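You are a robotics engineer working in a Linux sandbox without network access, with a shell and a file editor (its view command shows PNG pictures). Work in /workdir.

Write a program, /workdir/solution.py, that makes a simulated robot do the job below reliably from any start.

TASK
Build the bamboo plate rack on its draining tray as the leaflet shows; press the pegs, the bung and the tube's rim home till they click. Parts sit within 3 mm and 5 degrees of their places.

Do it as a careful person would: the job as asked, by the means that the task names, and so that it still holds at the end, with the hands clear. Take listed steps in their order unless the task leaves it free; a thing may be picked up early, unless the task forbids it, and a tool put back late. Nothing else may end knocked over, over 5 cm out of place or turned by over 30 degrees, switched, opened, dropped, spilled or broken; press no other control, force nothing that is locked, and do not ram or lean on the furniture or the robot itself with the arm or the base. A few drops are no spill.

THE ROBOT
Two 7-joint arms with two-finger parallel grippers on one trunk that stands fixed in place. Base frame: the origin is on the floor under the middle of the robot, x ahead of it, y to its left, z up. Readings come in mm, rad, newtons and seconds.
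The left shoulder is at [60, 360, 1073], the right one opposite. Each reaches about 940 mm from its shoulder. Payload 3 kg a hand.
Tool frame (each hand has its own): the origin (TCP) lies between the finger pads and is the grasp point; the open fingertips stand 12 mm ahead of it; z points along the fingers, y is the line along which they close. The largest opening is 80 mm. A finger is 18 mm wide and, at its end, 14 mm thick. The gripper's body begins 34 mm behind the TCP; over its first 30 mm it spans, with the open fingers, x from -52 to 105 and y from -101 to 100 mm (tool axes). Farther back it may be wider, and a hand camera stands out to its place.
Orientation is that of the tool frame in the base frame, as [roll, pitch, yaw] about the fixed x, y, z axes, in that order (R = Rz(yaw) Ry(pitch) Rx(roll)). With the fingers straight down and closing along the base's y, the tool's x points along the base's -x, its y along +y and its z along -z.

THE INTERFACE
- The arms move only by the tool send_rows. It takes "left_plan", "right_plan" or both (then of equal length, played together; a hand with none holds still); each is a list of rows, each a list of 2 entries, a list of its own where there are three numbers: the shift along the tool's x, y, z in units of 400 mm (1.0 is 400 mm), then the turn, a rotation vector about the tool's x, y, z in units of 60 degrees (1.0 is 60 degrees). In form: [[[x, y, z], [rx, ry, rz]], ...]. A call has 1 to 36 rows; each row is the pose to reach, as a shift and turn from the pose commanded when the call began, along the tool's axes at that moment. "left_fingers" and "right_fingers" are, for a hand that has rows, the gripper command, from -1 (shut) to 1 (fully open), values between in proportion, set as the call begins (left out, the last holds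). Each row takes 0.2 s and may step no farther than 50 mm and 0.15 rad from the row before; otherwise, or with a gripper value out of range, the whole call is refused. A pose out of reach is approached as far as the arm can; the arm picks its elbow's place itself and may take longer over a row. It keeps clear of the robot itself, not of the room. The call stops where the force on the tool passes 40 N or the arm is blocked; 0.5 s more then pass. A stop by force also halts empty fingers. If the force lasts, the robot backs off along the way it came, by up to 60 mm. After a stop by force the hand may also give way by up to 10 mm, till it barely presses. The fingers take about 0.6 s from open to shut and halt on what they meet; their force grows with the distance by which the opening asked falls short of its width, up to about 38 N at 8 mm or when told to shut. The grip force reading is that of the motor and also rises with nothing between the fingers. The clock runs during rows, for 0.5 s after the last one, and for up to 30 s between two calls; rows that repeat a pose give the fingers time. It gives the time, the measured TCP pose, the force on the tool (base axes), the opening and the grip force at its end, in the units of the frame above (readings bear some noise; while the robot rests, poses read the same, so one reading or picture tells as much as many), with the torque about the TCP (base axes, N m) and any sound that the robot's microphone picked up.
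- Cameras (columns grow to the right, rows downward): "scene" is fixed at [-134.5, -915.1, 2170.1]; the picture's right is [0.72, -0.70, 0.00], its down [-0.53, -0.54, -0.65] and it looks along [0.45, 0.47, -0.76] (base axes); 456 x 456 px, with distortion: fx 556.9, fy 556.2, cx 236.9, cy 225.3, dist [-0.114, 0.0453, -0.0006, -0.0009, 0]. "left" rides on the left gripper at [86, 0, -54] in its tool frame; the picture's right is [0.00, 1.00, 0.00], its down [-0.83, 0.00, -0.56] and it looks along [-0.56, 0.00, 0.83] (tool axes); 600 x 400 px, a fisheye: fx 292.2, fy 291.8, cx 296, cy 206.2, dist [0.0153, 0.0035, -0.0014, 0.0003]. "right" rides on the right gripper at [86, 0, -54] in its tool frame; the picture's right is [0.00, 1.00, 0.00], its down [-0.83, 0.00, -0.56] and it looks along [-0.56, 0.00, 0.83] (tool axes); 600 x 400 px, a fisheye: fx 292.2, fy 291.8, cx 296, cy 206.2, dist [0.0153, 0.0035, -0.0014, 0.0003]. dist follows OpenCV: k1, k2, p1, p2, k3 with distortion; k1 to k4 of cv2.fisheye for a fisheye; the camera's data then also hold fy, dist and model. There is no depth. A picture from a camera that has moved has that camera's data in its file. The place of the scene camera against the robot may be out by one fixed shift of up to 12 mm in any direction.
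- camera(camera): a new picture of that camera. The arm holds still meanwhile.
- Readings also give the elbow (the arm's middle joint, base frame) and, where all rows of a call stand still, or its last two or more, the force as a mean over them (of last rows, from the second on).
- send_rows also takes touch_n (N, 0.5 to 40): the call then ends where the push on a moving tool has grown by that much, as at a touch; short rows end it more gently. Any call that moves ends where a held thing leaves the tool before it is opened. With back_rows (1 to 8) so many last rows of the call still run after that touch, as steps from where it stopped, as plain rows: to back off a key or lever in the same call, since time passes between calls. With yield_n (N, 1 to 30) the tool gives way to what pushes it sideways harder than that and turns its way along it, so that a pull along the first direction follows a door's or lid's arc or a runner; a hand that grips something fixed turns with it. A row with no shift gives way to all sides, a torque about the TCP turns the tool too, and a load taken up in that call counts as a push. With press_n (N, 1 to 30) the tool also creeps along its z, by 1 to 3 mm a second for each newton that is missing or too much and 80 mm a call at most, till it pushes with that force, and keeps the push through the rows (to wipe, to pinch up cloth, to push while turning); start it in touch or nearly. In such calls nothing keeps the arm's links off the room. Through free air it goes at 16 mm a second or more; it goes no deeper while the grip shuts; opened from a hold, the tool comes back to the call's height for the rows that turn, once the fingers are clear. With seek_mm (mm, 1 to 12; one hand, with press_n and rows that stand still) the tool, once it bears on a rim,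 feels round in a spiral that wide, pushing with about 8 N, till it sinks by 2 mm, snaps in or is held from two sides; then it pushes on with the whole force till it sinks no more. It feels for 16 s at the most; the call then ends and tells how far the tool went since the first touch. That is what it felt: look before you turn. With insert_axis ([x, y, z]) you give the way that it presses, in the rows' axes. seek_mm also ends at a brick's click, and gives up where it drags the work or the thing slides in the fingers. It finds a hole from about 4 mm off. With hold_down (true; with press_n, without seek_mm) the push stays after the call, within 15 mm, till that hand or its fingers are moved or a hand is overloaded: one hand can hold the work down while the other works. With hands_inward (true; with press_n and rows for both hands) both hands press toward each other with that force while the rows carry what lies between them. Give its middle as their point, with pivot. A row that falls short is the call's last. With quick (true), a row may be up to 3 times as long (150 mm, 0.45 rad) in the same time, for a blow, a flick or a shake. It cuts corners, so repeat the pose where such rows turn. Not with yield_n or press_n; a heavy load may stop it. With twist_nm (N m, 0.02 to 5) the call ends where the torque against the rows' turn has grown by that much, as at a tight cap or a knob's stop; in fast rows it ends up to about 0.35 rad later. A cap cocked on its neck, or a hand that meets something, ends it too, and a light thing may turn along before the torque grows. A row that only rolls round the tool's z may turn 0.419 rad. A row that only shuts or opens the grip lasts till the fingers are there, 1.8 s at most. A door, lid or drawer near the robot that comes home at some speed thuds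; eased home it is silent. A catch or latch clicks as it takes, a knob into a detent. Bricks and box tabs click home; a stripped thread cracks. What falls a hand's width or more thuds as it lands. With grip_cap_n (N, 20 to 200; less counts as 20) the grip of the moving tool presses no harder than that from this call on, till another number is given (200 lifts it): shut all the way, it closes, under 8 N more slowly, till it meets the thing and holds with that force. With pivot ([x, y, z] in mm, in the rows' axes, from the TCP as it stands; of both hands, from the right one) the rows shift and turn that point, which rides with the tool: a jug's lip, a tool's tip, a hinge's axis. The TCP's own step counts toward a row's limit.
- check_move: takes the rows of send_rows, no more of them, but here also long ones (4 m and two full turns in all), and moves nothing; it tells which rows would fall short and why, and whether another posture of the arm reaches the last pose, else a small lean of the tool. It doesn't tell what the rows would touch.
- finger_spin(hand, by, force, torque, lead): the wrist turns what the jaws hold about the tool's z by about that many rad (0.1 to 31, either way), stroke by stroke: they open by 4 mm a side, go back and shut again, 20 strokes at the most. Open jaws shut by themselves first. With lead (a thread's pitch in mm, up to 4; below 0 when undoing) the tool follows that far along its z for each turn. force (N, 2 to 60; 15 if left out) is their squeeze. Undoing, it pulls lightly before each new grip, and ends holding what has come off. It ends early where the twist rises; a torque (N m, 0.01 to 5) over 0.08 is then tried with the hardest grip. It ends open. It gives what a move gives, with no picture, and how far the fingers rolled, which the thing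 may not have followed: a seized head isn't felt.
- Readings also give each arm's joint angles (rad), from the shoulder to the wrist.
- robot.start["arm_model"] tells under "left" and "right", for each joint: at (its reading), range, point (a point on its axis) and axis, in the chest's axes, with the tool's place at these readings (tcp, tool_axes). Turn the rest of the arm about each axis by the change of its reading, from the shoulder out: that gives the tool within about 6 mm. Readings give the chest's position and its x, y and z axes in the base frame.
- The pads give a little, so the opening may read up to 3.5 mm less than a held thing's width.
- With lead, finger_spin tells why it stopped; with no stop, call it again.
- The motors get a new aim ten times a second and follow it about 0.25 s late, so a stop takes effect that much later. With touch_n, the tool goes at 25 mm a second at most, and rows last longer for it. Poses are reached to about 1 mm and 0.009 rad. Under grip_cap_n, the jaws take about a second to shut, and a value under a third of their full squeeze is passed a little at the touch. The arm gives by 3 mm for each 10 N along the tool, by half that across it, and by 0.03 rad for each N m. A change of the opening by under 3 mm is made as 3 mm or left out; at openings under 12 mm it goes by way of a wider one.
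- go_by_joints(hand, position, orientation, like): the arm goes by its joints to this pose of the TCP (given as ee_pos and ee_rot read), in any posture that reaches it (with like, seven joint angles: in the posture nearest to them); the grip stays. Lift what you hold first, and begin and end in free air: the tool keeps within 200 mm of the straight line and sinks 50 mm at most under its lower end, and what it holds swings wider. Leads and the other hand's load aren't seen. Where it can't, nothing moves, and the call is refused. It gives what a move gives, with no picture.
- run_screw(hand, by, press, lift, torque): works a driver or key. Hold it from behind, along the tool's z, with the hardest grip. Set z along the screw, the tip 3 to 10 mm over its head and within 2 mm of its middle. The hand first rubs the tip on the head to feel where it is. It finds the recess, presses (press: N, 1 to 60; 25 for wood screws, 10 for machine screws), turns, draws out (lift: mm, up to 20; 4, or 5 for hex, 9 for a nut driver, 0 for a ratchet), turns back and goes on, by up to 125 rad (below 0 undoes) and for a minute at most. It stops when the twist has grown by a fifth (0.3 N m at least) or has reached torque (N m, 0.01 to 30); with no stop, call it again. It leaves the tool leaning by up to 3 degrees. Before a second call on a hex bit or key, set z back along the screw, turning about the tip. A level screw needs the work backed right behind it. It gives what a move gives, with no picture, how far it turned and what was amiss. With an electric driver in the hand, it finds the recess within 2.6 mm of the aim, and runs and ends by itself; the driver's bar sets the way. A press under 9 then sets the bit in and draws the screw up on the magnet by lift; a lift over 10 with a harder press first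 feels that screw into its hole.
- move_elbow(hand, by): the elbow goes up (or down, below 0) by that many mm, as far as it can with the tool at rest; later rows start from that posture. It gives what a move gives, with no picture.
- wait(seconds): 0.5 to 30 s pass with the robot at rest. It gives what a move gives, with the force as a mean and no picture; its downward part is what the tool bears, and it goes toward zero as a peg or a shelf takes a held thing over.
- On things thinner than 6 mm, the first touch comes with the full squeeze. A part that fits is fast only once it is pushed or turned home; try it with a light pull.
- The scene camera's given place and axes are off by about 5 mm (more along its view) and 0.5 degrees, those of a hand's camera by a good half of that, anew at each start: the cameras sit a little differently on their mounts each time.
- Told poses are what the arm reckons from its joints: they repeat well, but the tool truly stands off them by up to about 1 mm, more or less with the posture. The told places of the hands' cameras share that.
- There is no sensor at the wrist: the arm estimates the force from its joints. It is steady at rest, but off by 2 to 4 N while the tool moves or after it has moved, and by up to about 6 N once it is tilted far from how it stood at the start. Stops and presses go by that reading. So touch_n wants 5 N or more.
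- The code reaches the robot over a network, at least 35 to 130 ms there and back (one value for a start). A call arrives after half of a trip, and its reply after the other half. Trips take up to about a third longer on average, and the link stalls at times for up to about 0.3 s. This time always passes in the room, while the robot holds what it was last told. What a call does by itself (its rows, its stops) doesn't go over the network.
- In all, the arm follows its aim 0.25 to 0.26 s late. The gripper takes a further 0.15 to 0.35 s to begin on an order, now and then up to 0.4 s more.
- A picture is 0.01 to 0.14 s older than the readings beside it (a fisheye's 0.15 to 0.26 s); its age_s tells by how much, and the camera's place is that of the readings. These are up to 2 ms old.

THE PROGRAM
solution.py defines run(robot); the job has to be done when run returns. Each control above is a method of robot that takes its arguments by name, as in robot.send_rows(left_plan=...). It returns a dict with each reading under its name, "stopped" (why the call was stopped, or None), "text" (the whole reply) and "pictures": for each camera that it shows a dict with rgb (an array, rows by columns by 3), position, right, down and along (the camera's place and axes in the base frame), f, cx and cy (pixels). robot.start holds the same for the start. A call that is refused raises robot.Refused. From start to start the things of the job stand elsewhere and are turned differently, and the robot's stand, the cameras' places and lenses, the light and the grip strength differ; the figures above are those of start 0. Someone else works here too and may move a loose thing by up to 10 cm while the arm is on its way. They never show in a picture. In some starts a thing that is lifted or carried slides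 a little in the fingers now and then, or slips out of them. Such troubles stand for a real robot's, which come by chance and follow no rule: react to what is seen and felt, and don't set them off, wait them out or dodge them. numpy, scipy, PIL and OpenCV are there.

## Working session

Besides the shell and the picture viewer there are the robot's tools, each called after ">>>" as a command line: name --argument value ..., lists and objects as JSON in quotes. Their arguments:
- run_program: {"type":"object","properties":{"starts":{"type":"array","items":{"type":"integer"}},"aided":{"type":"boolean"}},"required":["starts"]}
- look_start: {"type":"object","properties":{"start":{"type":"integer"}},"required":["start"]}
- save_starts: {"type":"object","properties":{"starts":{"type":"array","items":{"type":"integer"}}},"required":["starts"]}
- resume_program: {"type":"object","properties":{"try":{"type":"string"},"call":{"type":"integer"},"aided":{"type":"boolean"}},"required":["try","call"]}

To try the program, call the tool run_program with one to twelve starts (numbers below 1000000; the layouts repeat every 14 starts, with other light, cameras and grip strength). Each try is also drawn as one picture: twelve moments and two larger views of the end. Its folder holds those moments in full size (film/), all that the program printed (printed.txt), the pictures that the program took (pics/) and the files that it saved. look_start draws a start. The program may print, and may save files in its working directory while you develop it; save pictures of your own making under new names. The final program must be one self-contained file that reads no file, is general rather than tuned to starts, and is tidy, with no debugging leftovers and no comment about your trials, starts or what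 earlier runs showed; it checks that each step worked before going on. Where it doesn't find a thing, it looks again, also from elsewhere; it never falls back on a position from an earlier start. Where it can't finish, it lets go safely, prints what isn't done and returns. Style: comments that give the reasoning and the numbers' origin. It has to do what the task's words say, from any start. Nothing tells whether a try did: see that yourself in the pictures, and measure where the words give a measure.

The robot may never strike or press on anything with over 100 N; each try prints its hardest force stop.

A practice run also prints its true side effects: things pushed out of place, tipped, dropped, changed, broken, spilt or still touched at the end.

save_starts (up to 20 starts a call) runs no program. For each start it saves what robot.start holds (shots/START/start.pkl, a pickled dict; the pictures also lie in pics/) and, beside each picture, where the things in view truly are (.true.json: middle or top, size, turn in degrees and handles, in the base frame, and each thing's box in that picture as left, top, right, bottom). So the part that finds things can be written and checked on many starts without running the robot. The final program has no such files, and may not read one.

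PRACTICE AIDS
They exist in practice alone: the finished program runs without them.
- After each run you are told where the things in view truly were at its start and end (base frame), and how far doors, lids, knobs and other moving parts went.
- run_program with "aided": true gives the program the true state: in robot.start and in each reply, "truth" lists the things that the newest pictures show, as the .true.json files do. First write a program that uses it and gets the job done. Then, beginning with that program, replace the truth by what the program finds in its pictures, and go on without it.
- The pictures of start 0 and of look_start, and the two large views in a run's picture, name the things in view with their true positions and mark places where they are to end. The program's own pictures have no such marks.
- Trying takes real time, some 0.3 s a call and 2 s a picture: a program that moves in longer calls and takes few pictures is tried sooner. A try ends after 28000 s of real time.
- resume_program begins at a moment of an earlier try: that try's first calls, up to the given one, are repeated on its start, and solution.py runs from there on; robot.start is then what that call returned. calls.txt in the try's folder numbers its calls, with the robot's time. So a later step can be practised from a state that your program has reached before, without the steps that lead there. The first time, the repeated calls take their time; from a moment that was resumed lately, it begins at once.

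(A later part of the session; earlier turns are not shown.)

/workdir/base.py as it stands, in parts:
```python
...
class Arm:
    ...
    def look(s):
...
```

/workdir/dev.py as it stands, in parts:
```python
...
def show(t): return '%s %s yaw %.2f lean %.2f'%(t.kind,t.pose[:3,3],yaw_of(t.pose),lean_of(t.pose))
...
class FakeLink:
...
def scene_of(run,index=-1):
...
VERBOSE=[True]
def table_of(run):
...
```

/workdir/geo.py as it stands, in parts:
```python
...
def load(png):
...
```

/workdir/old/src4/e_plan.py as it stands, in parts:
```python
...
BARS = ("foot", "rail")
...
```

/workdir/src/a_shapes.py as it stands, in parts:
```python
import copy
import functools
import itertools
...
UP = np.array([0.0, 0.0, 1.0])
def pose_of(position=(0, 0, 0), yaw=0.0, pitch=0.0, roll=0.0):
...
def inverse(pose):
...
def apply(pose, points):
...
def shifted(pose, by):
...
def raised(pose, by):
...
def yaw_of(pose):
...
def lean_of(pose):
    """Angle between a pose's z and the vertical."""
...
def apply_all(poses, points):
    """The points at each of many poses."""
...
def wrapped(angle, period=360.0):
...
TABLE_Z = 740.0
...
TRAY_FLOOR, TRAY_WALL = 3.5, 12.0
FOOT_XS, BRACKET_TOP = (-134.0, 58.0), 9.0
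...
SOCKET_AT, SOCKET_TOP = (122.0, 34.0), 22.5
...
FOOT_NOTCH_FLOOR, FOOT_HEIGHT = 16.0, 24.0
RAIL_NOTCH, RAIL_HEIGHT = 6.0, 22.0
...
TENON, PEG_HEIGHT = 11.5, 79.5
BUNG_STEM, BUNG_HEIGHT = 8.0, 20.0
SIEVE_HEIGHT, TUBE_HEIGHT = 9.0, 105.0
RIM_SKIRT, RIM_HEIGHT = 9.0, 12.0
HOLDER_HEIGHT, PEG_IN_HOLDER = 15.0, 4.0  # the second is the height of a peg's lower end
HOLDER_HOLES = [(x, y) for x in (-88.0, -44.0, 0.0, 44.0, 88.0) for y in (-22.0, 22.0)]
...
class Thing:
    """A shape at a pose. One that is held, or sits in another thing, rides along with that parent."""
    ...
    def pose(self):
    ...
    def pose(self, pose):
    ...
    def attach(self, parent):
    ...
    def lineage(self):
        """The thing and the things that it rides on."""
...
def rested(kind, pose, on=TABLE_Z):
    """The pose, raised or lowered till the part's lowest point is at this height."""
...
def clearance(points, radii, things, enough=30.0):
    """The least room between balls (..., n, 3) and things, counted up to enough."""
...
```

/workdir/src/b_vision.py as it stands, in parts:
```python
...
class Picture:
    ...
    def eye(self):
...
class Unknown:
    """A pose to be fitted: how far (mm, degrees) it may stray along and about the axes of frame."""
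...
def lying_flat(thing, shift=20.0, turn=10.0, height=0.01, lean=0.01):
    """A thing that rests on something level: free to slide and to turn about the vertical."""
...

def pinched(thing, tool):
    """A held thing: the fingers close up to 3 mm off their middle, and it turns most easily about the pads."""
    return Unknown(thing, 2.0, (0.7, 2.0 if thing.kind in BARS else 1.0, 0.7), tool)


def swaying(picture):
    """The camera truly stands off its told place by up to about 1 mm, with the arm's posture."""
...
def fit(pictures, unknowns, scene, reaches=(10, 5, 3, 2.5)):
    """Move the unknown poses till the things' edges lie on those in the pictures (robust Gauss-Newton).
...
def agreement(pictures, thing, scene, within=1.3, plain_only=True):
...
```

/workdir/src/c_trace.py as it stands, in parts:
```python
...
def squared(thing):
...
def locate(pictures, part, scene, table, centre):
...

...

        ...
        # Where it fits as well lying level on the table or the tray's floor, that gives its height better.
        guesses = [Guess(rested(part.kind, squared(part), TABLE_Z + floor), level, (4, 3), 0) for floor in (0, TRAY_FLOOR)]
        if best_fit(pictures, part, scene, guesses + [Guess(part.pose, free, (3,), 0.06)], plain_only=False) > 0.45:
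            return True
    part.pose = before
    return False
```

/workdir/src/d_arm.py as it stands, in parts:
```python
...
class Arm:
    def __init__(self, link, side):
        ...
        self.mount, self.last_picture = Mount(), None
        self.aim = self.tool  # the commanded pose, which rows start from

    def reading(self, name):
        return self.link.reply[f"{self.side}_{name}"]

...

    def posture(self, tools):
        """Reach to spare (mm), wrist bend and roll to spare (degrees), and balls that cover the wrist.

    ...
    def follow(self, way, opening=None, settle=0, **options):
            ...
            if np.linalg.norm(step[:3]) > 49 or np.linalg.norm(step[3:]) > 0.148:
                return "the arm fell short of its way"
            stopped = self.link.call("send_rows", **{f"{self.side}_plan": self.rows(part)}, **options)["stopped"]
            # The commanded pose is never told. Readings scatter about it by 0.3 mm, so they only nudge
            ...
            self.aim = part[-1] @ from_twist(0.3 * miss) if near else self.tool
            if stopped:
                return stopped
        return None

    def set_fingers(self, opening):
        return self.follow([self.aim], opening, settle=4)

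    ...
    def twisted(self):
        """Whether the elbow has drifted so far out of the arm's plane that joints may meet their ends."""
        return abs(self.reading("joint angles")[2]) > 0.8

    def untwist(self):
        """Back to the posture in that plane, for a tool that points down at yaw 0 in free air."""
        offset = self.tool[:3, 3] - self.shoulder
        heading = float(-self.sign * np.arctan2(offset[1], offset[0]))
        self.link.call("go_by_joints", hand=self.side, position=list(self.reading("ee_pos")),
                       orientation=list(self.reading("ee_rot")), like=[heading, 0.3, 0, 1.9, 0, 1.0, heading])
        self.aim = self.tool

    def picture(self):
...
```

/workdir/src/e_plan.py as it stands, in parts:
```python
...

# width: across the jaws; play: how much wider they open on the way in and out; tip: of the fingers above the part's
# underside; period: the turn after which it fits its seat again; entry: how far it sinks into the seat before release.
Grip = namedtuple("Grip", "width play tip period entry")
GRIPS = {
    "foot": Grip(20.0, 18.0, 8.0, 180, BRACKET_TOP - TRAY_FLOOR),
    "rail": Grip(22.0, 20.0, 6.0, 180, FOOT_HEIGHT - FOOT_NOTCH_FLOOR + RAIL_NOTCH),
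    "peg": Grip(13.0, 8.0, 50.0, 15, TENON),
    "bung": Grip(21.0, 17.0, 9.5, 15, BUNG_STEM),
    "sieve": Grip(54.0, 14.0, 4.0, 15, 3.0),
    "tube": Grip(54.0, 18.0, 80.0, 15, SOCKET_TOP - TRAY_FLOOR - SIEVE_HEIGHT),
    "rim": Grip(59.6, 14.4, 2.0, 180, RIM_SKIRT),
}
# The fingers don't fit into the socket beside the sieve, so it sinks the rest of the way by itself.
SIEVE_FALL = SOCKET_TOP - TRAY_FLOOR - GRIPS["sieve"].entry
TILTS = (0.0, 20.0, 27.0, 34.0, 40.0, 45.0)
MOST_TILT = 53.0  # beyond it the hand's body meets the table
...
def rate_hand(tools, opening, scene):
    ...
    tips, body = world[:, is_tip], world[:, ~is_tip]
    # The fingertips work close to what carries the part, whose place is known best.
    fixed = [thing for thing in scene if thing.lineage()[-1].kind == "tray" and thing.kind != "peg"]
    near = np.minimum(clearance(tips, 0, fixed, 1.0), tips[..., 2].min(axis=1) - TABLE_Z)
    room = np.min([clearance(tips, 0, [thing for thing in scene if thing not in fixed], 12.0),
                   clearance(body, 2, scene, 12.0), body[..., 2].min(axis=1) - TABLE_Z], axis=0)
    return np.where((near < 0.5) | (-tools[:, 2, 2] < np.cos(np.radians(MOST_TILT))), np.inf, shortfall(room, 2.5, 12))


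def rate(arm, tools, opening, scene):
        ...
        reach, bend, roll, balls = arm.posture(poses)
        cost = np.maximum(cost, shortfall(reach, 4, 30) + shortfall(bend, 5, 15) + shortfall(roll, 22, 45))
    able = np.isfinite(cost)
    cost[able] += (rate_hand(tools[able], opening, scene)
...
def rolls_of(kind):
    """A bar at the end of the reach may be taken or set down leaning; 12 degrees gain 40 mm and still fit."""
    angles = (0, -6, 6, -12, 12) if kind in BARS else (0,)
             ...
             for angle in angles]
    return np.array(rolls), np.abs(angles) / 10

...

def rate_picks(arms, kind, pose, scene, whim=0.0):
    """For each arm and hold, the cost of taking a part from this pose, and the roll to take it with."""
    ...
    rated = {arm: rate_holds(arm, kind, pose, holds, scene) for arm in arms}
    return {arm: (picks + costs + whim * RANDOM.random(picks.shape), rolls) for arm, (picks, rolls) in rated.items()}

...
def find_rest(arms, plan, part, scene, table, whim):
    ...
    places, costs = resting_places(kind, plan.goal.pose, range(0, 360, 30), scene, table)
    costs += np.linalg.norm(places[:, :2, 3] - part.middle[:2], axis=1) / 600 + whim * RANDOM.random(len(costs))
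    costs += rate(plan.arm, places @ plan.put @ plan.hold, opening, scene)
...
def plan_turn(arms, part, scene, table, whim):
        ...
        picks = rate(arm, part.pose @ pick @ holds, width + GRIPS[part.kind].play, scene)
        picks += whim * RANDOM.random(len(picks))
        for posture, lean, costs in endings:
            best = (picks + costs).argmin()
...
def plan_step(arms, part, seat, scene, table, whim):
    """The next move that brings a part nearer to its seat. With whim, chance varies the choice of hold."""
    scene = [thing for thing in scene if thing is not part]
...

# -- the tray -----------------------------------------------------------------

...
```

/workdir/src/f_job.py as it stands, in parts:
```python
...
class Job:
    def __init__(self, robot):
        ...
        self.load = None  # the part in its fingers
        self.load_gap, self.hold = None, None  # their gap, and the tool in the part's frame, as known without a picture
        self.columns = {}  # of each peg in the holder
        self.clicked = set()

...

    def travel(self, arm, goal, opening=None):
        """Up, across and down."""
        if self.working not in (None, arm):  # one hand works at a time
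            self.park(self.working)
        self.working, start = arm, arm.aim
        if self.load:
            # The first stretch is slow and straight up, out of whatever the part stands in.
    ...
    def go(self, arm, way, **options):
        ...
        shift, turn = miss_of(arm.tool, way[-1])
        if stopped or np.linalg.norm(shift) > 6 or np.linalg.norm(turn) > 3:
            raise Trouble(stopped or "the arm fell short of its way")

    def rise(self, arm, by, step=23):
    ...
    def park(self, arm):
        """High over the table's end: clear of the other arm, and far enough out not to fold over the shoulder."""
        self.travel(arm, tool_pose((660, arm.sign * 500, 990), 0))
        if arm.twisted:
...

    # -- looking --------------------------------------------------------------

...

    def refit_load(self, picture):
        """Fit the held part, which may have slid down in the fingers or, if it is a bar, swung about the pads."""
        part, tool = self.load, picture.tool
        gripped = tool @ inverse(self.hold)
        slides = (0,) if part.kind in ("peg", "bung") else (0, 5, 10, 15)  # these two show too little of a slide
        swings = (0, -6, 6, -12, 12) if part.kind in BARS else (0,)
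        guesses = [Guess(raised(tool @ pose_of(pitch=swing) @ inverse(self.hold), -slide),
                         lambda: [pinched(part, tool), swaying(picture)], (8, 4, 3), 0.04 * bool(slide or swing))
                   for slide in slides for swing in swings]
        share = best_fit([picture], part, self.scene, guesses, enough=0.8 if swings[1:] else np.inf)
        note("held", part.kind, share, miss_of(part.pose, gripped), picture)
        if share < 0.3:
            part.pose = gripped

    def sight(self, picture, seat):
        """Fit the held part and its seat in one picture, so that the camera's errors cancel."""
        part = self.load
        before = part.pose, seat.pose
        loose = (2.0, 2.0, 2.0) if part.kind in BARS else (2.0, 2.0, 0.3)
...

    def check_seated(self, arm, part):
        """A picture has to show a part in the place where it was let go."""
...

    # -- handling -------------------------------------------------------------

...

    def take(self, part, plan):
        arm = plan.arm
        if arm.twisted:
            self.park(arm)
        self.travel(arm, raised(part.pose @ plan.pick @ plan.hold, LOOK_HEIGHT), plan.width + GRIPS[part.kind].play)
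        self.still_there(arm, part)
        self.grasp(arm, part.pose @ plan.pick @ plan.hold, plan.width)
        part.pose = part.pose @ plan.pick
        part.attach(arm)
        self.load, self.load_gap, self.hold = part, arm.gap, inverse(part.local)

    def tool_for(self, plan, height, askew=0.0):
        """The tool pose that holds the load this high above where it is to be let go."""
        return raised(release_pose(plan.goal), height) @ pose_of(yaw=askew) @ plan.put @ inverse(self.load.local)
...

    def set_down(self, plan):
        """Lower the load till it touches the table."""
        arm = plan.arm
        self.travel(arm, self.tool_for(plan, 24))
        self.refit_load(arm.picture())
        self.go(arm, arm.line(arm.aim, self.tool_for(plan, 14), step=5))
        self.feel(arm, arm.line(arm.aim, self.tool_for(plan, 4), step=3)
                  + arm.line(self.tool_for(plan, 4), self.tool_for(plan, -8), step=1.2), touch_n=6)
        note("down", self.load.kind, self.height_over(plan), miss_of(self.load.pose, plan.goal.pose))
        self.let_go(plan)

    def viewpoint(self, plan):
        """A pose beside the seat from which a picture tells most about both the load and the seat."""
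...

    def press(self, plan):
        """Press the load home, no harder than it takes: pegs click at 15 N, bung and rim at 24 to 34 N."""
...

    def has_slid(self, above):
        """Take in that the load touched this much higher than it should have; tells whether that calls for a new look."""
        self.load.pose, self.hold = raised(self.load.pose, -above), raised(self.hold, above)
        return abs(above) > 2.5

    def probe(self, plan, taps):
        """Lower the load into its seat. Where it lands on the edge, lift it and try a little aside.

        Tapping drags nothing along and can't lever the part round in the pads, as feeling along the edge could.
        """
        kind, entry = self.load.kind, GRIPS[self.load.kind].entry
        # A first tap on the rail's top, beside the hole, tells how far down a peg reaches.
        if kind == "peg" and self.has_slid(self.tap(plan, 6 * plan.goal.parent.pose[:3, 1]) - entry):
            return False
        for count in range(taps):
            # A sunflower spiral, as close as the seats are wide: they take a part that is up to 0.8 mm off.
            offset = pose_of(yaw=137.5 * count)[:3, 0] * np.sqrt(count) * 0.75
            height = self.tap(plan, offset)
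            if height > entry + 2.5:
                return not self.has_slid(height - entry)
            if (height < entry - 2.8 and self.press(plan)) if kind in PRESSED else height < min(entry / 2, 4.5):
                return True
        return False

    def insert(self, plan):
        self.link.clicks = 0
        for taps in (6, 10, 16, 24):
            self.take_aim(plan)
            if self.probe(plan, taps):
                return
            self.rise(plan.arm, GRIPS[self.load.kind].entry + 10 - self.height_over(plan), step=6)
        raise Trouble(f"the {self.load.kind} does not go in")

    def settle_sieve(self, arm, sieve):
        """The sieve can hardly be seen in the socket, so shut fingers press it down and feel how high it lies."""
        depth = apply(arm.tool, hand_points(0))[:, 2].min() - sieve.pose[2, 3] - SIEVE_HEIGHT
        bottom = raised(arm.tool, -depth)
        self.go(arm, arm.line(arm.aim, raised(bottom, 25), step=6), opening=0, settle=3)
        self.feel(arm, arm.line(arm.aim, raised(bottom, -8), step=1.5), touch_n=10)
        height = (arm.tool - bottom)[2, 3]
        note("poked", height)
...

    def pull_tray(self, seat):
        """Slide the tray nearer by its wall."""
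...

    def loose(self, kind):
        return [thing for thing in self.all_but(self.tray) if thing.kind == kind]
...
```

```bash
cd /workdir && mkdir -p old/src6 && cp src/*.py old/src6/ && python3 - <<'EOF'
import re
def sub(path, old, new, count=1):
    s = open(path).read()
    assert s.count(old) >= 1, (path, old)
    if count == 1: assert s.count(old) == 1, (path, old, s.count(old))
    open(path, 'w').write(s.replace(old, new))
P = 'src/e_plan.py'
sub(P, '''# width: across the jaws; play: how much wider they open on the way in and out; tip: of the fingers above the part's
# underside; period: the turn after which it fits its seat again; entry: how far it sinks into the seat before release.
Grip = namedtuple("Grip", "width play tip period entry")
GRIPS = {
    "foot": Grip(20.0, 18.0, 8.0, 180, BRACKET_TOP - TRAY_FLOOR),
    "rail": Grip(22.0, 20.0, 6.0, 180, FOOT_HEIGHT - FOOT_NOTCH_FLOOR + RAIL_NOTCH),
    "peg": Grip(13.0, 8.0, 50.0, 15, TENON),
    "bung": Grip(21.0, 17.0, 9.5, 15, BUNG_STEM),
    "sieve": Grip(54.0, 14.0, 4.0, 15, 3.0),
    "tube": Grip(54.0, 18.0, 80.0, 15, SOCKET_TOP - TRAY_FLOOR - SIEVE_HEIGHT),
    "rim": Grip(59.6, 14.4, 2.0, 180, RIM_SKIRT),
}''', '''# width: across the jaws; play: how much wider they open on the way in and out; tip: of the fingers above the part's
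# underside; period: the turn after which it fits its seat again; entry: how far it sinks into the seat before release;
# within: a height over that place that it gets under only inside the seat, past any bevel or step at the edge.
Grip = namedtuple("Grip", "width play tip period entry within")
GRIPS = {
    "foot": Grip(20.0, 18.0, 8.0, 180, BRACKET_TOP - TRAY_FLOOR, 2.7),
    "rail": Grip(22.0, 20.0, 6.0, 180, FOOT_HEIGHT - FOOT_NOTCH_FLOOR + RAIL_NOTCH, 4.5),
    "peg": Grip(13.0, 8.0, 50.0, 15, TENON, 8.4),
    "bung": Grip(21.0, 17.0, 9.5, 15, BUNG_STEM, 4.5),
    "sieve": Grip(54.0, 14.0, 4.0, 15, 3.0, 1.8),
    "tube": Grip(54.0, 18.0, 80.0, 15, SOCKET_TOP - TRAY_FLOOR - SIEVE_HEIGHT, 4.5),
    "rim": Grip(59.6, 14.4, 2.0, 180, RIM_SKIRT, 5.0),
}''')
sub(P, "TILTS = (0.0, 20.0, 27.0, 34.0, 40.0, 45.0)", "TILTS = (0.0, 20.0, 27.0, 34.0, 40.0, 45.0, 50.0)")
sub(P, '''    # The fingertips work close to what carries the part, whose place is known best.
    fixed = [thing for thing in scene if thing.lineage()[-1].kind == "tray" and thing.kind != "peg"]
    near = np.minimum(clearance(tips, 0, fixed, 1.0), tips[..., 2].min(axis=1) - TABLE_Z)
    room = np.min([clearance(tips, 0, [thing for thing in scene if thing not in fixed], 12.0),
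                   clearance(body, 2, scene, 12.0), body[..., 2].min(axis=1) - TABLE_Z], axis=0)
    return np.where((near < 0.5) | (-tools[:, 2, 2] < np.cos(np.radians(MOST_TILT))), np.inf, shortfall(room, 2.5, 12))
''', '''    # The fingertips have to work close over the table and the rack. Heights are known to 1 mm, places only to 3.
    rack = [thing for thing in scene if thing.lineage()[-1].kind == "tray" and thing.kind != "peg"]
    under = np.minimum(clearance(tips, 0, rack, 1.0), tips[..., 2].min(axis=1) - TABLE_Z)
    beside = clearance(tips + 3 * UP, 0, rack, 4.5)
    room = np.min([clearance(tips, 0, [thing for thing in scene if thing not in rack], 12.0),
                   clearance(body, 2, scene, 12.0), body[..., 2].min(axis=1) - TABLE_Z], axis=0)
    able = (under >= 0.5) & (-tools[:, 2, 2] >= np.cos(np.radians(MOST_TILT)))
    return np.where(able, shortfall(room, 2.5, 12) + 3 * shortfall(beside, 0.5, 4.5), np.inf)
''')
sub(P, '''shortfall(bend, 5, 15) + shortfall(roll, 22, 45))
''', '''shortfall(bend, 5, 35) + shortfall(roll, 22, 45))
    marks = np.array([(0, -25, 0), (0, 25, 0), (0, 0, -40)])
    for failed in arm.failures:  # what did not work once is better tried some other way
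        apart = np.linalg.norm(apply_all(tools - failed, marks), axis=-1).max(axis=1)
        cost += np.exp(-(apart / 25) ** 2)
''')
sub(P, '''    """A bar at the end of the reach may be taken or set down leaning; 12 degrees gain 40 mm and still fit."""''',
       '''    """A bar at the end of the reach may be taken or set down leaning; 6 degrees gain 20 mm, 12 hardly fit."""''')
sub(P, "    return np.array(rolls), np.abs(angles) / 10", "    return np.array(rolls), (np.array(angles) / 7) ** 2")
sub(P, "def rate_picks(arms, kind, pose, scene, whim=0.0):", "def rate_picks(arms, kind, pose, scene):")
sub(P, "(picks + costs + whim * RANDOM.random(picks.shape), rolls)", "(picks + costs, rolls)")
sub(P, "        picks += whim * RANDOM.random(len(picks))\n", "")
sub(P, " / 600 + whim * RANDOM.random(len(costs))", " / 600")
sub(P, " With whim, chance varies the choice of hold.", "")
sub(P, ", whim)", ")", 0)
sub(P, '''# -- the tray ---''', '''def plan_push(arm, part, opening, scene):
    """The tool pose at which the fingertips bear on the top of a seated part, if there is room for the hand."""
    top = apply(part.pose, part.shape.high * UP)
    choices = np.array(list(itertools.product(range(0, 360, 15), TILTS)))
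    # A tilted finger bears with its lower edge.
    tools = np.array([tool_pose(top, yaw, tilt) @ pose_of((9 * (tilt > 0), 0, -12)) for yaw, tilt in choices])
    costs = rate(arm, tools, opening, scene) + (choices[:, 1] / 45) ** 2
    costs += np.abs(wrapped(choices[:, 0] - arm.angles(arm.tool)[0])) / 1000
    return tools[costs.argmin()] if np.isfinite(costs.min()) else None


# -- the tray ---''')

D = 'src/d_arm.py'
sub(D, '''        self.aim = self.tool  # the commanded pose, which rows start from
''', '''        self.aim = self.tool  # the commanded pose, which rows start from
        self.failures = []  # tool poses at which taking or placing the present part did not work
        self.fell_short = False
''')
sub(D, '''        """Whether the elbow has drifted so far out of the arm's plane that joints may meet their ends."""
        return abs(self.reading("joint angles")[2]) > 0.8

    def untwist(self):
        """Back to the posture in that plane, for a tool that points down at yaw 0 in free air."""
        offset = self.tool[:3, 3] - self.shoulder
        heading = float(-self.sign * np.arctan2(offset[1], offset[0]))
        self.link.call("go_by_joints", hand=self.side, position=list(self.reading("ee_pos")),
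                       orientation=list(self.reading("ee_rot")), like=[heading, 0.3, 0, 1.9, 0, 1.0, heading])
        self.aim = self.tool
''', '''        """Whether the upper arm or the forearm has rolled so far out of the arm's plane that joints meet their ends."""
        joints = self.reading("joint angles")
        return self.fell_short or abs(joints[2]) > 0.8 or abs(joints[4]) > 2.4

    def untwist(self, tool):
        """By the joints to the posture in that plane, for a tool that points down at yaw 0 in free air."""
        offset = tool[:3, 3] - self.shoulder
        heading = float(-self.sign * np.arctan2(offset[1], offset[0]))
        self.link.call("go_by_joints", hand=self.side, position=list(tool[:3, 3]), orientation=[np.pi, 0, np.pi],
                       like=[heading, 0.3, 0, 1.9, 0, 1.0, heading])
        self.aim, self.fell_short = self.tool, False
''')

V = 'src/b_vision.py'
sub(V, '''def pinched(thing, tool):
    """A held thing: the fingers close up to 3 mm off their middle, and it turns most easily about the pads."""
    return Unknown(thing, 2.0, (0.7, 2.0 if thing.kind in BARS else 1.0, 0.7), tool)''',
'''def pinched(thing, tool, swing=1.0):
    """A held thing: the fingers close up to 3 mm off their middle, and it turns most easily about the pads."""
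    return Unknown(thing, 2.0, (0.7, swing, 0.7), tool)''')

T = 'src/c_trace.py'
sub(T, '''        guesses = [Guess(rested(part.kind, squared(part), TABLE_Z + floor), level, (4, 3), 0) for floor in (0, TRAY_FLOOR)]
        if best_fit(pictures, part, scene, guesses + [Guess(part.pose, free, (3,), 0.06)], plain_only=False) > 0.45:
            return True
''', '''        over = pose_of(part.shape.middle, pitch=180) @ pose_of(-part.shape.middle)
        guesses = [Guess(rested(part.kind, squared(part) @ turn, TABLE_Z + floor), level, (4, 3), 0)
                   for turn in (np.eye(4), over) for floor in (0, TRAY_FLOOR)]
        guesses += [Guess(part.pose, free, (3,), 0.06), Guess(before, level, (4, 3), -0.02)]
        if best_fit(pictures, part, scene, guesses, plain_only=False) > 0.45:
            return True
''')
EOF
grep -n "whim" src/*.py; sed -n 274,286p src/f_job.py
```

```text
src/f_job.py:458:    def empty_hand(self, whim=0.0):
src/f_job.py:461:            plan = plan_aside(self.arms, self.load, self.all_but(self.load), self.table, whim)
src/f_job.py:490:            whim = 0.5 * max(troubles - 1, 0)
src/f_job.py:493:                    self.empty_hand(whim)
src/f_job.py:501:                plans = {part: plan_step(self.arms, part, seat, self.scene, self.table, whim) for part in parts}
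        """A picture has to show a part in the place where it was let go."""
        picture, place = arm.picture(), part.local.copy()
        self.refit([picture], self.tray)
        unknowns = [swaying(picture), lying_flat(self.tray, 3, 2), lying_flat(part, 1.5, 1, 1.5, 1.5)]
        fit([picture], unknowns, self.scene, (6, 3, 2.5))
        share, seen = agreement([picture], part, self.scene)[0], inverse(place) @ part.local
        off = np.linalg.norm(apply(seen, part.shape.points) - part.shape.points, axis=1).max()
        note("placed", part.kind, off, miss_of(part.local, place), share, picture)
        part.local = place
        if share < 0.35 or off > 4:
            raise Trouble(f"the {part.kind} does not sit right")
        part.local = place @ pose_of((*seen[:2, 3], 0), yaw_of(seen))
```

```bash
cd /workdir && python3 - <<'EOF'
def sub(path, old, new, count=1):
    s = open(path).read()
    assert s.count(old) >= 1, (path, old)
    if count == 1: assert s.count(old) == 1, (path, old, s.count(old))
    open(path, 'w').write(s.replace(old, new))
def between(path, first, last, new):
    s = open(path).read()
    i = s.index(first); j = s.index(last, i)
    open(path, 'w').write(s[:i] + new + s[j:])
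F = 'src/f_job.py'
sub('src/d_arm.py', '''                return "the arm fell short of its way"
''', '''                self.fell_short = True
                return "the arm fell short of its way"
''')
sub(F, '''        self.load_gap, self.hold = None, None  # their gap, and the tool in the part's frame, as known without a picture
''', '''        self.load_gap, self.hold = None, None  # their gap, and the tool in the part's frame, as known without a picture
        self.felt_slide = False
''')
sub(F, '''    def travel(self, arm, goal, opening=None):
        """Up, across and down."""
        if self.working not in (None, arm):  # one hand works at a time
            self.park(self.working)
        self.working, start = arm, arm.aim
''', '''    def engage(self, arm):
        """One hand works at a time."""
        if self.working not in (None, arm):
            self.park(self.working)
        self.working = arm

    def travel(self, arm, goal, opening=None):
        """Up, across and down."""
        self.engage(arm)
        start = arm.aim
''')
sub(F, '''        if stopped or np.linalg.norm(shift) > 6 or np.linalg.norm(turn) > 3:
            raise Trouble(stopped or "the arm fell short of its way")
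''', '''        if stopped:
            raise Trouble(stopped)
        if np.linalg.norm(shift) > 6 or np.linalg.norm(turn) > 3:
            arm.fell_short = True
            raise Trouble("the arm fell short of its way")
''')
between(F, "        self.travel(arm, tool_pose((660, arm.sign * 500, 990), 0))", "    # -- looking", '''        spot = tool_pose((660, arm.sign * 500, 990), 0)
        if arm.twisted:  # it may be unable to turn the hand, so it goes there as it is
            self.engage(arm)
            self.rise(arm, (spot - arm.aim)[2, 3])
            self.feel(arm, arm.line(arm.aim, shifted(arm.aim, (spot - arm.aim)[:3, 3])))
            arm.untwist(spot)
        else:
            self.travel(arm, spot)
        self.working = None

''')
between(F, "    def refit_load(self, picture):", "    def sight(self", '''    def refit_load(self, picture):
        """Fit the held part, which may have slid down in the fingers and swung about the pads as it did."""
        part, tool = self.load, picture.tool
        # Small parts show too little of that: a guess would fit by chance. A peg's slide is felt instead.
        large = part.kind in BARS + ("tube", "rim")
        slides = (0, 5, 10, 15) if large else (0,)
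        swings = (0, -6, 6, -12, 12) if large or (part.kind == "peg" and self.felt_slide) else (0,)
        play = 2.0 if part.kind in BARS or self.felt_slide else 1.0
        guesses = [Guess(raised(tool @ pose_of(pitch=swing) @ inverse(self.hold), -slide),
                         lambda: [pinched(part, tool, play), swaying(picture)], (8, 4, 3),
                         0.04 * (bool(slide) + bool(swing)))
                   for slide in slides for swing in swings]
        share = best_fit([picture], part, self.scene, guesses, enough=0.8 if part.kind in BARS else np.inf)
        note("held", part.kind, share, miss_of(part.pose, guesses[0].pose), picture)
        if share < 0.3:
            part.pose = guesses[0].pose

''')
between(F, "    def take(self, part, plan):", "    def tool_for(self", '''    def take(self, part, plan):
        arm = plan.arm
        if arm.twisted:
            self.park(arm)
        with arm.trying(part.pose @ plan.pick @ plan.hold) as tool:
            self.travel(arm, raised(tool, LOOK_HEIGHT), plan.width + GRIPS[part.kind].play)
            self.still_there(arm, part)
            self.grasp(arm, part.pose @ plan.pick @ plan.hold, plan.width)
        part.pose = part.pose @ plan.pick
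        part.attach(arm)
        self.load, self.load_gap, self.hold, self.felt_slide = part, arm.gap, inverse(part.local), False

''')
between(F, "    def set_down(self, plan):", "    def viewpoint(self", '''    def set_down(self, plan):
        """Lower the load till it touches the table."""
        arm = plan.arm
        with arm.trying(self.tool_for(plan, 0)):
            self.travel(arm, self.tool_for(plan, 24))
            self.refit_load(arm.picture())
            self.feel(arm, arm.line(arm.aim, self.tool_for(plan, 4), step=3)
                      + arm.line(self.tool_for(plan, 4), self.tool_for(plan, -10), step=1.2), touch_n=6)
        note("down", self.load.kind, self.height_over(plan), miss_of(self.load.pose, plan.goal.pose))
        self.let_go(plan)

''')
between(F, "    def press(self, plan):", "    def pull_tray(self", '''    def has_slid(self, above):
        """Take in that the load touched this much higher than it should have; tells whether that calls for a new look."""
        surprise = abs(above) > 1.8
        self.felt_slide |= surprise
        above = max(above, -2)  # nothing slides up, so it must have missed what it was to touch
        self.load.pose, self.hold = raised(self.load.pose, -above), raised(self.hold, above)
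        return surprise

    def probe(self, plan, taps):
        """Lower the load into its seat. Where it lands on the edge, lift it and try a little aside.

        Tapping drags nothing along and can't lever the part round in the pads, as feeling along the edge could.
        """
        arm, kind, grip = plan.arm, self.load.kind, GRIPS[self.load.kind]
        # A first tap on the rail's top, beside the hole, tells how far down a peg reaches.
        if kind == "peg" and self.has_slid(self.tap(plan, 6 * plan.goal.parent.pose[:3, 1]) - grip.entry - 0.4):
            return False
        for count in range(taps):
            # A sunflower spiral, as close as the seats are wide: they take a part that is up to 0.8 mm off.
            height = self.tap(plan, pose_of(yaw=137.5 * count)[:3, 0] * np.sqrt(count) * 0.75)
            if height > grip.entry + 2.5:
                return not self.has_slid(height - grip.entry)
            if kind == "peg" and grip.within < height < grip.entry - 0.4:  # caught in the hole's mouth
                self.feel(arm, [arm.aim], settle=3, seek_mm=2, press_n=8, insert_axis=list(-arm.tool[2, :3]))
                note("sought", kind, self.height_over(plan))
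            if self.height_over(plan) < grip.within:
                return True
        return False

    def insert(self, plan):
        with plan.arm.trying(self.tool_for(plan, 0)):
            for taps in (6, 10, 16):
                self.take_aim(plan)
                if self.probe(plan, taps):
                    return
                self.rise(plan.arm, GRIPS[self.load.kind].entry + 10 - self.height_over(plan), step=6)
            raise Trouble(f"the {self.load.kind} does not go in")

    def press(self, arm, part, home, forces):
        """Press a part down, no harder than it takes; tells whether it is home, as it is with the tool at that pose."""
        for force in forces:
            # The arm gives by 0.3 mm a newton, and the stop comes a quarter of a second late.
            depth = max((arm.tool - home)[2, 3], 0) + 0.6 * force + 3
            self.feel(arm, arm.line(arm.aim, raised(arm.aim, -depth), step=1.2), touch_n=force)
            height = (arm.tool - home)[2, 3]
            note("pressed", part.kind, force, height, self.link.clicks)
            if self.link.clicks and part.kind in PRESSED:
                self.clicked.add(part)
                return True
            # The sieve doesn't click, nor does a peg in a hole that is not its own.
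            if part.kind in ("sieve", "peg") and -4 < height < 1.8:
                return True
        return False

    def push(self, part, seat, forces):
        """Press on the top of a part that lies in its seat, with the fingertips; tells whether it is home."""
        opening = 46.0 * (part.kind == "rim")  # which is pressed on its ring
        arm, home = plan_push(self.arms, seat, opening, self.all_but(part))
        if not arm:
            raise Trouble(f"there is no room to press the {part.kind} down")
        self.travel(arm, raised(home, 25), opening)
        is_home = self.press(arm, part, home, forces)
        self.rise(arm, LOOK_HEIGHT)
        return is_home

''')
between(F, "    def empty_hand(self", "    def loose(self", '''    def empty_hand(self):
        """Set aside what the hand holds, and lift the hand clear."""
        arm = self.load.parent if self.load else self.working
        if arm and arm.twisted:
            self.park(arm)
        elif arm and not self.load:
            self.rise(arm, LOOK_HEIGHT)
        if self.load:
            plan = plan_aside(self.arms, self.load, self.all_but(self.load), self.table)
            if not plan.arm:
                raise Trouble(f"there is no room to put the {self.load.kind} down")
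            self.set_down(plan)

    # -- the leaflet's steps --------------------------------------------------

    def put_in(self, plan):
        """Put the load into its seat, press it home where it has to click, and make sure of that."""
        arm, part = plan.arm, self.load
        self.link.clicks = 0
        self.insert(plan)
        # Pegs click at 15 N, bung and rim mostly at 24. Harder than that a part would slide up in the fingers.
        is_home = part.kind in PRESSED and self.press(arm, part, self.tool_for(plan, 0), (15, 24))
        self.let_go(plan)
        if part.kind == "sieve":  # it can hardly be seen in the socket
            is_home = self.push(part, part, (10,))
        elif part.kind in PRESSED:
            is_home = is_home or self.push(part, part, (24, 36))
        else:
            is_home = self.looks_seated(arm, part)
        if not is_home:
            raise Trouble(f"the {part.kind} does not sit right")

    def sort_out(self, doubtful, seat):
        """Empty the hand and find out where a thing is; tells whether it turns out to be in the seat."""
        self.empty_hand()
        if doubtful.kind == seat.kind == "sieve" and strays_by(doubtful, seat) < 40 and self.push(doubtful, seat, (10,)):
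            doubtful.pose = seat.pose
        else:
            self.find_again(doubtful)
        seated = doubtful.kind == seat.kind and seat.kind not in PRESSED and strays_by(doubtful, seat) < 2.5
        if seated:
            doubtful.attach(seat.parent)
        return seated

    def install(self, seat, parts):
        """Bring one of the parts to the seat, and return it. After any trouble: empty the hand, look, start afresh."""
        troubles, part, doubtful = 0, None, None
        for arm in self.arms:
            arm.failures = []
        for _ in range(MOST_MOVES):
            try:
                if doubtful and self.sort_out(doubtful, seat):
                    return doubtful
                doubtful = None
                if reach_cost(self.arms, seat) > 1.5:
                    self.pull_tray(seat)
                plans = {part: plan_step(self.arms, part, seat, self.scene, self.table) for part in parts}
                part = min(plans, key=lambda part: plans[part].cost)
                plan, parts = plans[part], [part]
                if not plan.arm:
                    raise Trouble(f"no hand can take the {part.kind}")
                note("plan", part.kind, plan.arm.side, plan.cost, plan.arm.angles(part.pose @ plan.pick @ plan.hold),
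                     plan.arm.angles(plan.goal.pose @ plan.put @ plan.hold), plan.hold[:3, 3], plan.goal.middle, plan.goal.pose[2, :3], plan.goal.parent is not None)
                was_upright = not turns_to_go(part.kind, part.pose)
                self.take(part, plan)
                if plan.goal.parent:
                    self.put_in(plan)
                    return part
                self.set_down(plan)
                doubtful = None if was_upright else part  # one that was turned may have rolled or tipped
            except Trouble as trouble:
                note("TROUBLE", trouble)
                troubles += 1
                if troubles > MOST_TROUBLES:
                    raise
                doubtful = trouble.thing or doubtful or part or self.tray
        raise Trouble(f"the {seat.kind} can't be brought to its place")

''')
between(F, "    def check_seated(self", "    # -- handling", '''    def looks_seated(self, arm, part):
        """Whether a picture shows a part in the place where it was let go; if so, its pose is refined."""
        picture, place = arm.picture(), part.local.copy()
        self.refit([picture], self.tray)
        unknowns = [swaying(picture), lying_flat(self.tray, 3, 2), lying_flat(part, 1.5, 1, 1.5, 1.5)]
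        fit([picture], unknowns, self.scene, (6, 3, 2.5))
        share, seen = agreement([picture], part, self.scene)[0], inverse(place) @ part.local
        off = np.linalg.norm(apply(seen, part.shape.points) - part.shape.points, axis=1).max()
        note("placed", part.kind, off, miss_of(part.local, place), share, picture)
        seated = share >= 0.35 and off <= 4
        part.local = place @ pose_of((*seen[:2, 3], 0), yaw_of(seen)) if seated else place
        return seated

''')
P = 'src/e_plan.py'
between(P, "def plan_push(arm, part", "# -- the tray ---", '''def plan_push(arms, seat, opening, scene):
    """An arm, and the tool pose at which its fingertips would bear on the top of a part in this seat."""
    top = apply(seat.pose, seat.shape.high * UP)
    choices = np.array(list(itertools.product(range(0, 360, 15), TILTS)))
    # A tilted finger bears with its lower edge.
    tools = np.array([tool_pose(top, yaw, tilt) @ pose_of((9 * (tilt > 0), 0, -12)) for yaw, tilt in choices])
    costs = np.array([rate(arm, tools, opening, scene) + (choices[:, 1] / 45) ** 2
                      + np.linalg.norm(arm.tool[:3, 3] - top) / 300
                      + np.abs(wrapped(choices[:, 0] - arm.angles(arm.tool)[0])) / 1000 for arm in arms])
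    arm, tool = np.unravel_index(costs.argmin(), costs.shape)
    return (arms[arm], tools[tool]) if np.isfinite(costs.min()) else (None, None)


''')
D = 'src/d_arm.py'
sub(D, '''    def posture(self, tools):''', '''    @contextlib.contextmanager
    def trying(self, tool):
        """Remember this tool pose as a failure, unless all goes well."""
        self.failures.append(tool)
        yield tool
        self.failures.pop()

    def posture(self, tools):''')
sub('src/a_shapes.py', "import copy\n", "import contextlib\nimport copy\n")
EOF
./mk.sh tmp/log.py; cat tmp/t_plan2.py; cat tmp/t_held.py
```

```text
from dev import *
import time
VERBOSE[0]=False
arms=fake_arms(); run='023_start2'; sc=scene_of(run,0); table=table_of(run)
def desc(part,plan):
    if not plan.arm: return 'NONE'
    a=plan.arm
    return '%s cost %.2f pick %s put %s hold %s goal %s up %s'%(a.side,plan.cost,a.angles(part.pose@plan.pick@plan.hold).round(0),a.angles(plan.goal.pose@plan.put@plan.hold).round(0),plan.hold[:3,3].round(0),plan.goal.middle.round(0),plan.goal.pose[2,:3].round(1))
for kind,turn,at in [('foot',dict(roll=90),(620,300)),('rail',dict(roll=180),(620,320)),('tube',dict(roll=90),(800,-350)),('peg',dict(roll=90),(580,-50)),('bung',dict(roll=90),(580,-50)),('bung',dict(roll=180),(580,-50)),('rim',dict(roll=180),(800,-500))]:
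    part=[t for t in sc if t.kind==kind][0]; keep=part.pose; par=part.parent; part.attach(None)
    part.pose=rested(kind,pose_of((*at,0),30,**turn))
    for k in range(4):
        if not turns_to_go(kind,part.pose): break
        t=time.time(); plan=plan_turn(arms,part,[x for x in sc if x is not part],table,0); print(kind,k,desc(part,plan),'%.1fs'%(time.time()-t))
        if not plan.arm: break
        part.pose=plan.goal.pose
    part.attach(par); part.pose=keep
from dev import *
for run in sys.argv[1:]:
    print(run)
    for p in shots(run):
        if p.what=='held':
            t=[t for t in p.scene if t.held][0]
            loc=inverse(p.tool)@t.pose
            # point of the part's axis nearest to the TCP
            ax=loc[:3,:3]@AXES[t.kind]; o=apply(loc,t.shape.middle); q=o-ax*(o@ax)
            print(p.number,p.name.split('_')[-1][0],t.kind,'axis point',q,'axis y %.2f deg'%np.degrees(ax[1]),'sway',to_twist(p.sway.local)[:3],'mount',to_twist(p.mount.local)*[1,1,1,57,57,57] if t.kind in('bung','foot') else '')
```

```bash
cd /workdir && python3 - <<'EOF'
s=open('src/f_job.py').read()
s=s.replace('''if part.kind in ("sieve", "peg") and -4 < height < 1.8:''','''if part.kind in ("sieve", "peg") and -4 < height < 2.5:''')
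s=s.replace('''            if self.height_over(plan) < grip.within:
''','''            if -4 < self.height_over(plan) < grip.within:
''')
open('src/f_job.py','w').write(s)
EOF
ls -t tmp/*.py | head -30; cat tmp/t_plan.py | head -70; ls shots
```

```text
tmp/t_lean.py
tmp/t_fing.py
tmp/t_held.py
tmp/t_plan2.py
tmp/corpus.py
tmp/t2.py
tmp/t_survey.py
tmp/t8.py
tmp/resume.py
tmp/log.py
tmp/exp2.py
tmp/t9.py
tmp/exp3.py
tmp/t6.py
tmp/t7.py
tmp/exp1.py
tmp/t5.py
tmp/t4.py
tmp/t3.py
tmp/survey.py
tmp/t1.py
0
1
10
1001
11
12
13
14
15
2
29
3
4
5
6
7
8
9cat: tmp/t_plan.py: No such file or directory
```

```bash
cd /workdir && head -50 tmp/t_survey.py; ls runs | tr '\n' ' '; python3 -c "
import json,glob
d=json.load(open(glob.glob('shots/3/pics/*scene*.true.json')[0] if glob.glob('shots/3/pics/*scene*.true.json') else glob.glob('shots/3/*scene*.true.json')[0]))
print(json.dumps(d)[:1500])"
```

```text
from dev import *
import dev,time
def survey_of(run,verbose=True):
    folder=sorted(glob.glob(f'/workdir/runs/{run}*'))[0]
    pngs=sorted([f for f in glob.glob(folder+'/pics/*.png') if '/000_' not in f],key=lambda f:int(os.path.basename(f).split('_')[0]))[:12]
    job=Job(FakeLink().robot)
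    for a in job.arms: MOUNTS[a.side]=a.mount
    ps=[pic(f) for f in pngs]
    dev.note=(lambda *w: print(*[np.round(x,2) if isinstance(x,list) else x for x in w if not isinstance(x,Picture)])) if verbose else (lambda *w:None)
    t=time.time()
    try: job.take_stock(ps)
    except Trouble as e: print('TROUBLE',e)
    print(run,'%.1fs'%(time.time()-t))
    return job,ps
if __name__=='__main__':
    for r in sys.argv[1:]: survey_of(r)
002_start1 003_start1 004_start1 006_start1 007_start1 008_start12 008_start4 008_start8 009_start0 010_start0 011_start0 012_start0 013_start0 014_start0 014_start1 014_start2 015_start1 016_start1 017_start1 018_start1 019_start0 020_start0 021_start1 022_start0 022_start2 022_start3 022_start4 023_start0 023_start2 023_start4 023_start5 023_start6 023_start7 024_start10 024_start11 024_start5 024_start6 024_start7 024_start9 025_start2 026_start2 026_start9 027_start0 027_start10 027_start11 027_start5 027_start6 027_start7 {"time_s": 0.0, "things": [{"name": "draining tray", "centre": [761.0, -61.0, 751.0], "size": [330.0, 190.0, 23.0], "yaw": -87.0, "tilt": 0, "foot_top_z": [740.0, 763.0], "box": [212, 177, 311, 269]}, {"name": "rack foot", "centre": [853.0, 146.0, 752.0], "size": [150.0, 20.0, 24.0], "yaw": -173.0, "tilt": 0, "foot_top_z": [740.0, 764.0], "box": [248, 161, 296, 178]}, {"name": "rack rail", "centre": [821.0, 428.0, 751.0], "size": [226.0, 22.0, 22.0], "yaw": 162.0, "tilt": 0, "foot_top_z": [740.0, 762.0], "box": [214, 121, 277, 134]}, {"name": "rack foot", "centre": [707.0, 293.0, 752.0], "size": [150.0, 20.0, 24.0], "yaw": 1.0, "tilt": 0, "foot_top_z": [740.0, 764.0], "box": [196, 142, 241, 156]}, {"name": "rack rail", "centre": [921.0, 244.0, 751.0], "size": [226.0, 22.0, 22.0], "yaw": 11.0, "tilt": 0, "foot_top_z":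 [740.0, 762.0], "box": [253, 141, 317, 163]}, {"name": "drain sieve", "centre": [638.0, -488.0, 744.0], "size": [54.0, 54.0, 9.0], "yaw": 161.0, "tilt": 0, "foot_top_z": [740.0, 749.0], "box": [226, 356, 254, 384]}, {"name": "chopstick tube", "centre": [882.0, -451.0, 792.0], "size": [54.0, 54.0, 105.0], "yaw": -58.0, "tilt": 0, "foot_top_z": [740.0, 845.0], "box": [340, 292, 378, 346]}, {"name": "rack peg", "centre": [649.0, -273.0, 784.0], "size": [13.0, 13.0, 80.0], "yaw": -106.0, "tilt": 0, "foot_top_z": [744.0, 823.0], "box": [225, 259, 232, 283]}, {"name": "rack peg", "centre": [691.0, -286.0, 784.0], "size": [13.0, 13.0, 80.0], "yaw": -106.0, "tilt": 0, "f
```

```bash
cd /workdir && cat > tmp/t_dry.py <<'EOF'
"""plan every layout without the robot"""
from dev import *
import dev, time
VERBOSE[0]=False
NAMES={'draining tray':'tray','rack foot':'foot','rack rail':'rail','drain sieve':'sieve','chopstick tube':'tube','rack peg':'peg'}
def truth(start):
    f=(glob.glob(f'/workdir/shots/{start}/pics/*scene*.true.json')+glob.glob(f'/workdir/shots/{start}/*scene*.true.json'))[0]
    return json.load(open(f))['things']
ref=scene_of('027_start0',0); table=table_of('027_start0')
def scene_from(start):
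    sc=[]; pegs=[]
    for t in truth(start):
        n=t['name']; k=NAMES.get(n) or next((k for k in ('bung','rim','holder','leaflet') if k in n),None)
        if k=='peg': pegs.append(t['centre'])
        elif k in('holder','leaflet',None): pass
        else: sc.append(Thing(k,pose_of((*t['centre'][:2],TABLE_Z),t['yaw'])))
    sc.sort(key=lambda t:t.kind!='tray')
    pegs=np.array(pegs); c=pegs.mean(0); v=np.linalg.svd(pegs[:,:2]-c[:2])[2][0]
    holder=Thing('holder',pose_of((*c[:2],TABLE_Z),np.degrees(np.arctan2(v[1],v[0])))); sc.append(holder); cols={}
    for i,at in enumerate(HOLDER_HOLES):
        sc.append(Thing('peg',pose_of((*at,PEG_IN_HOLDER)),parent=holder)); sc[-1].local=pose_of((*at,PEG_IN_HOLDER)); cols[sc[-1]]=i//2
    sc+= [t for t in ref if t.kind=='leaflet']
    return sc,cols
class Dry(Job):
    def take(s,part,plan):
        a=plan.arm; s.load=part
        s.out.append('%s%s%s %.1f t%d%s%s'%(part.kind[:2],a.side[0].upper(),'' if plan.goal.parent else '>rest',plan.cost,a.angles(part.pose@plan.pick@plan.hold)[1],
            ' o%d'%plan.hold[0,3] if part.kind in BARS else '', ' r%d/%d'%(lean_of(plan.pick),lean_of(plan.put)) if lean_of(plan.pick)+lean_of(plan.put)>1 else ''))
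    def set_down(s,plan):
        s.load.attach(plan.goal.parent); s.load.pose=plan.goal.pose; s.load=None
    def put_in(s,plan):
        part=s.load; s.set_down(plan); s.clicked.add(part)
        if part.kind in PRESSED+('sieve',):
            arm,tool=plan_push(s.arms,part,46*(part.kind=='rim'),s.all_but(part))
            if part.kind!='peg' or not arm: s.out[-1]+=' push:'+('%s%d'%(arm.side[0],arm.angles(tool)[1]) if arm else 'NONE')
    def pull_tray(s,seat):
        cost,arm,hold,shift=plan_pull(s.arms,s.tray,seat,s.scene,s.table); now=reach_cost(s.arms,seat)
        s.out.append('PULL %.1f->%.1f %s'%(now,cost,shift))
        if cost<now: s.tray.pose=shifted(s.tray.pose,shift)
    def sort_out(s,*a): raise SystemError
if __name__=='__main__':
  for start in map(int,sys.argv[1:]):
    job=Dry(FakeLink().robot); job.scene,job.columns=scene_from(start); job.tray=job.scene[0]; job.table=table; job.out=[]; t=time.time()
    try: job.build()
    except (Trouble,SystemError) as e: job.out.append('FAILED %r'%e)
    print(start,'%.0fs'%(time.time()-t),' | '.join(job.out),flush=True)
EOF
./py -c "
import sys; sys.argv=['x']; exec(open('tmp/t_dry.py').read().split('class Dry')[0])
print([t['name'] for t in truth(0)][-8:]); print(show(ref[0]), show(scene_from(0)[0][0]))"
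```

```text
['rack peg', 'rack peg', 'rack peg', 'rack peg', 'rack peg', 'rack peg', 'rack peg', 'rack peg']
tray [ 781.12 -101.26  740.  ] yaw -108.76 lean 0.00 tray [ 781. -101.  740.] yaw -109.00 lean 0.00
```

```bash
cd /workdir && (./py tmp/t_dry.py 0 1 2 3 4 5 6 > tmp/d1.txt 2>&1 & ./py tmp/t_dry.py 7 8 9 10 11 12 13 > tmp/d2.txt 2>&1; wait); cat tmp/d1.txt tmp/d2.txt | sed 's/| pe\([LR]\) \([0-9.]*\) t\([0-9]*\) /\1\2,\3 /g'
```

```text
Traceback (most recent call last):
  File "/workdir/tmp/t_dry.py", line 44, in <module>
    try: job.build()
         ~~~~~~~~~^^
  File "<string>", line 2105, in build
  File "<string>", line 2074, in mount
  File "<string>", line 2049, in install
ValueError: min() iterable argument is empty
Traceback (most recent call last):
  File "/workdir/tmp/t_dry.py", line 44, in <module>
    try: job.build()
         ~~~~~~~~~^^
  File "<string>", line 2105, in build
  File "<string>", line 2074, in mount
  File "<string>", line 2049, in install
ValueError: min() iterable argument is empty
```

```bash
cd /workdir && ./py -c "
import sys; sys.argv=['x']; exec(open('tmp/t_dry.py').read().split('class Dry')[0])
print(set(t['name'] for t in truth(0)))"; ls shots/0 shots/0/pics | head -20
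```

```text
{'draining tray', 'rack foot', 'chopstick tube', 'rack rail', 'drain sieve', 'rack peg'}
shots/0:
pics
start.pkl

shots/0/pics:
000_left.json
000_left.png
000_left.true.json
000_right.json
000_right.png
000_right.true.json
000_scene.json
000_scene.png
000_scene.true.json
```

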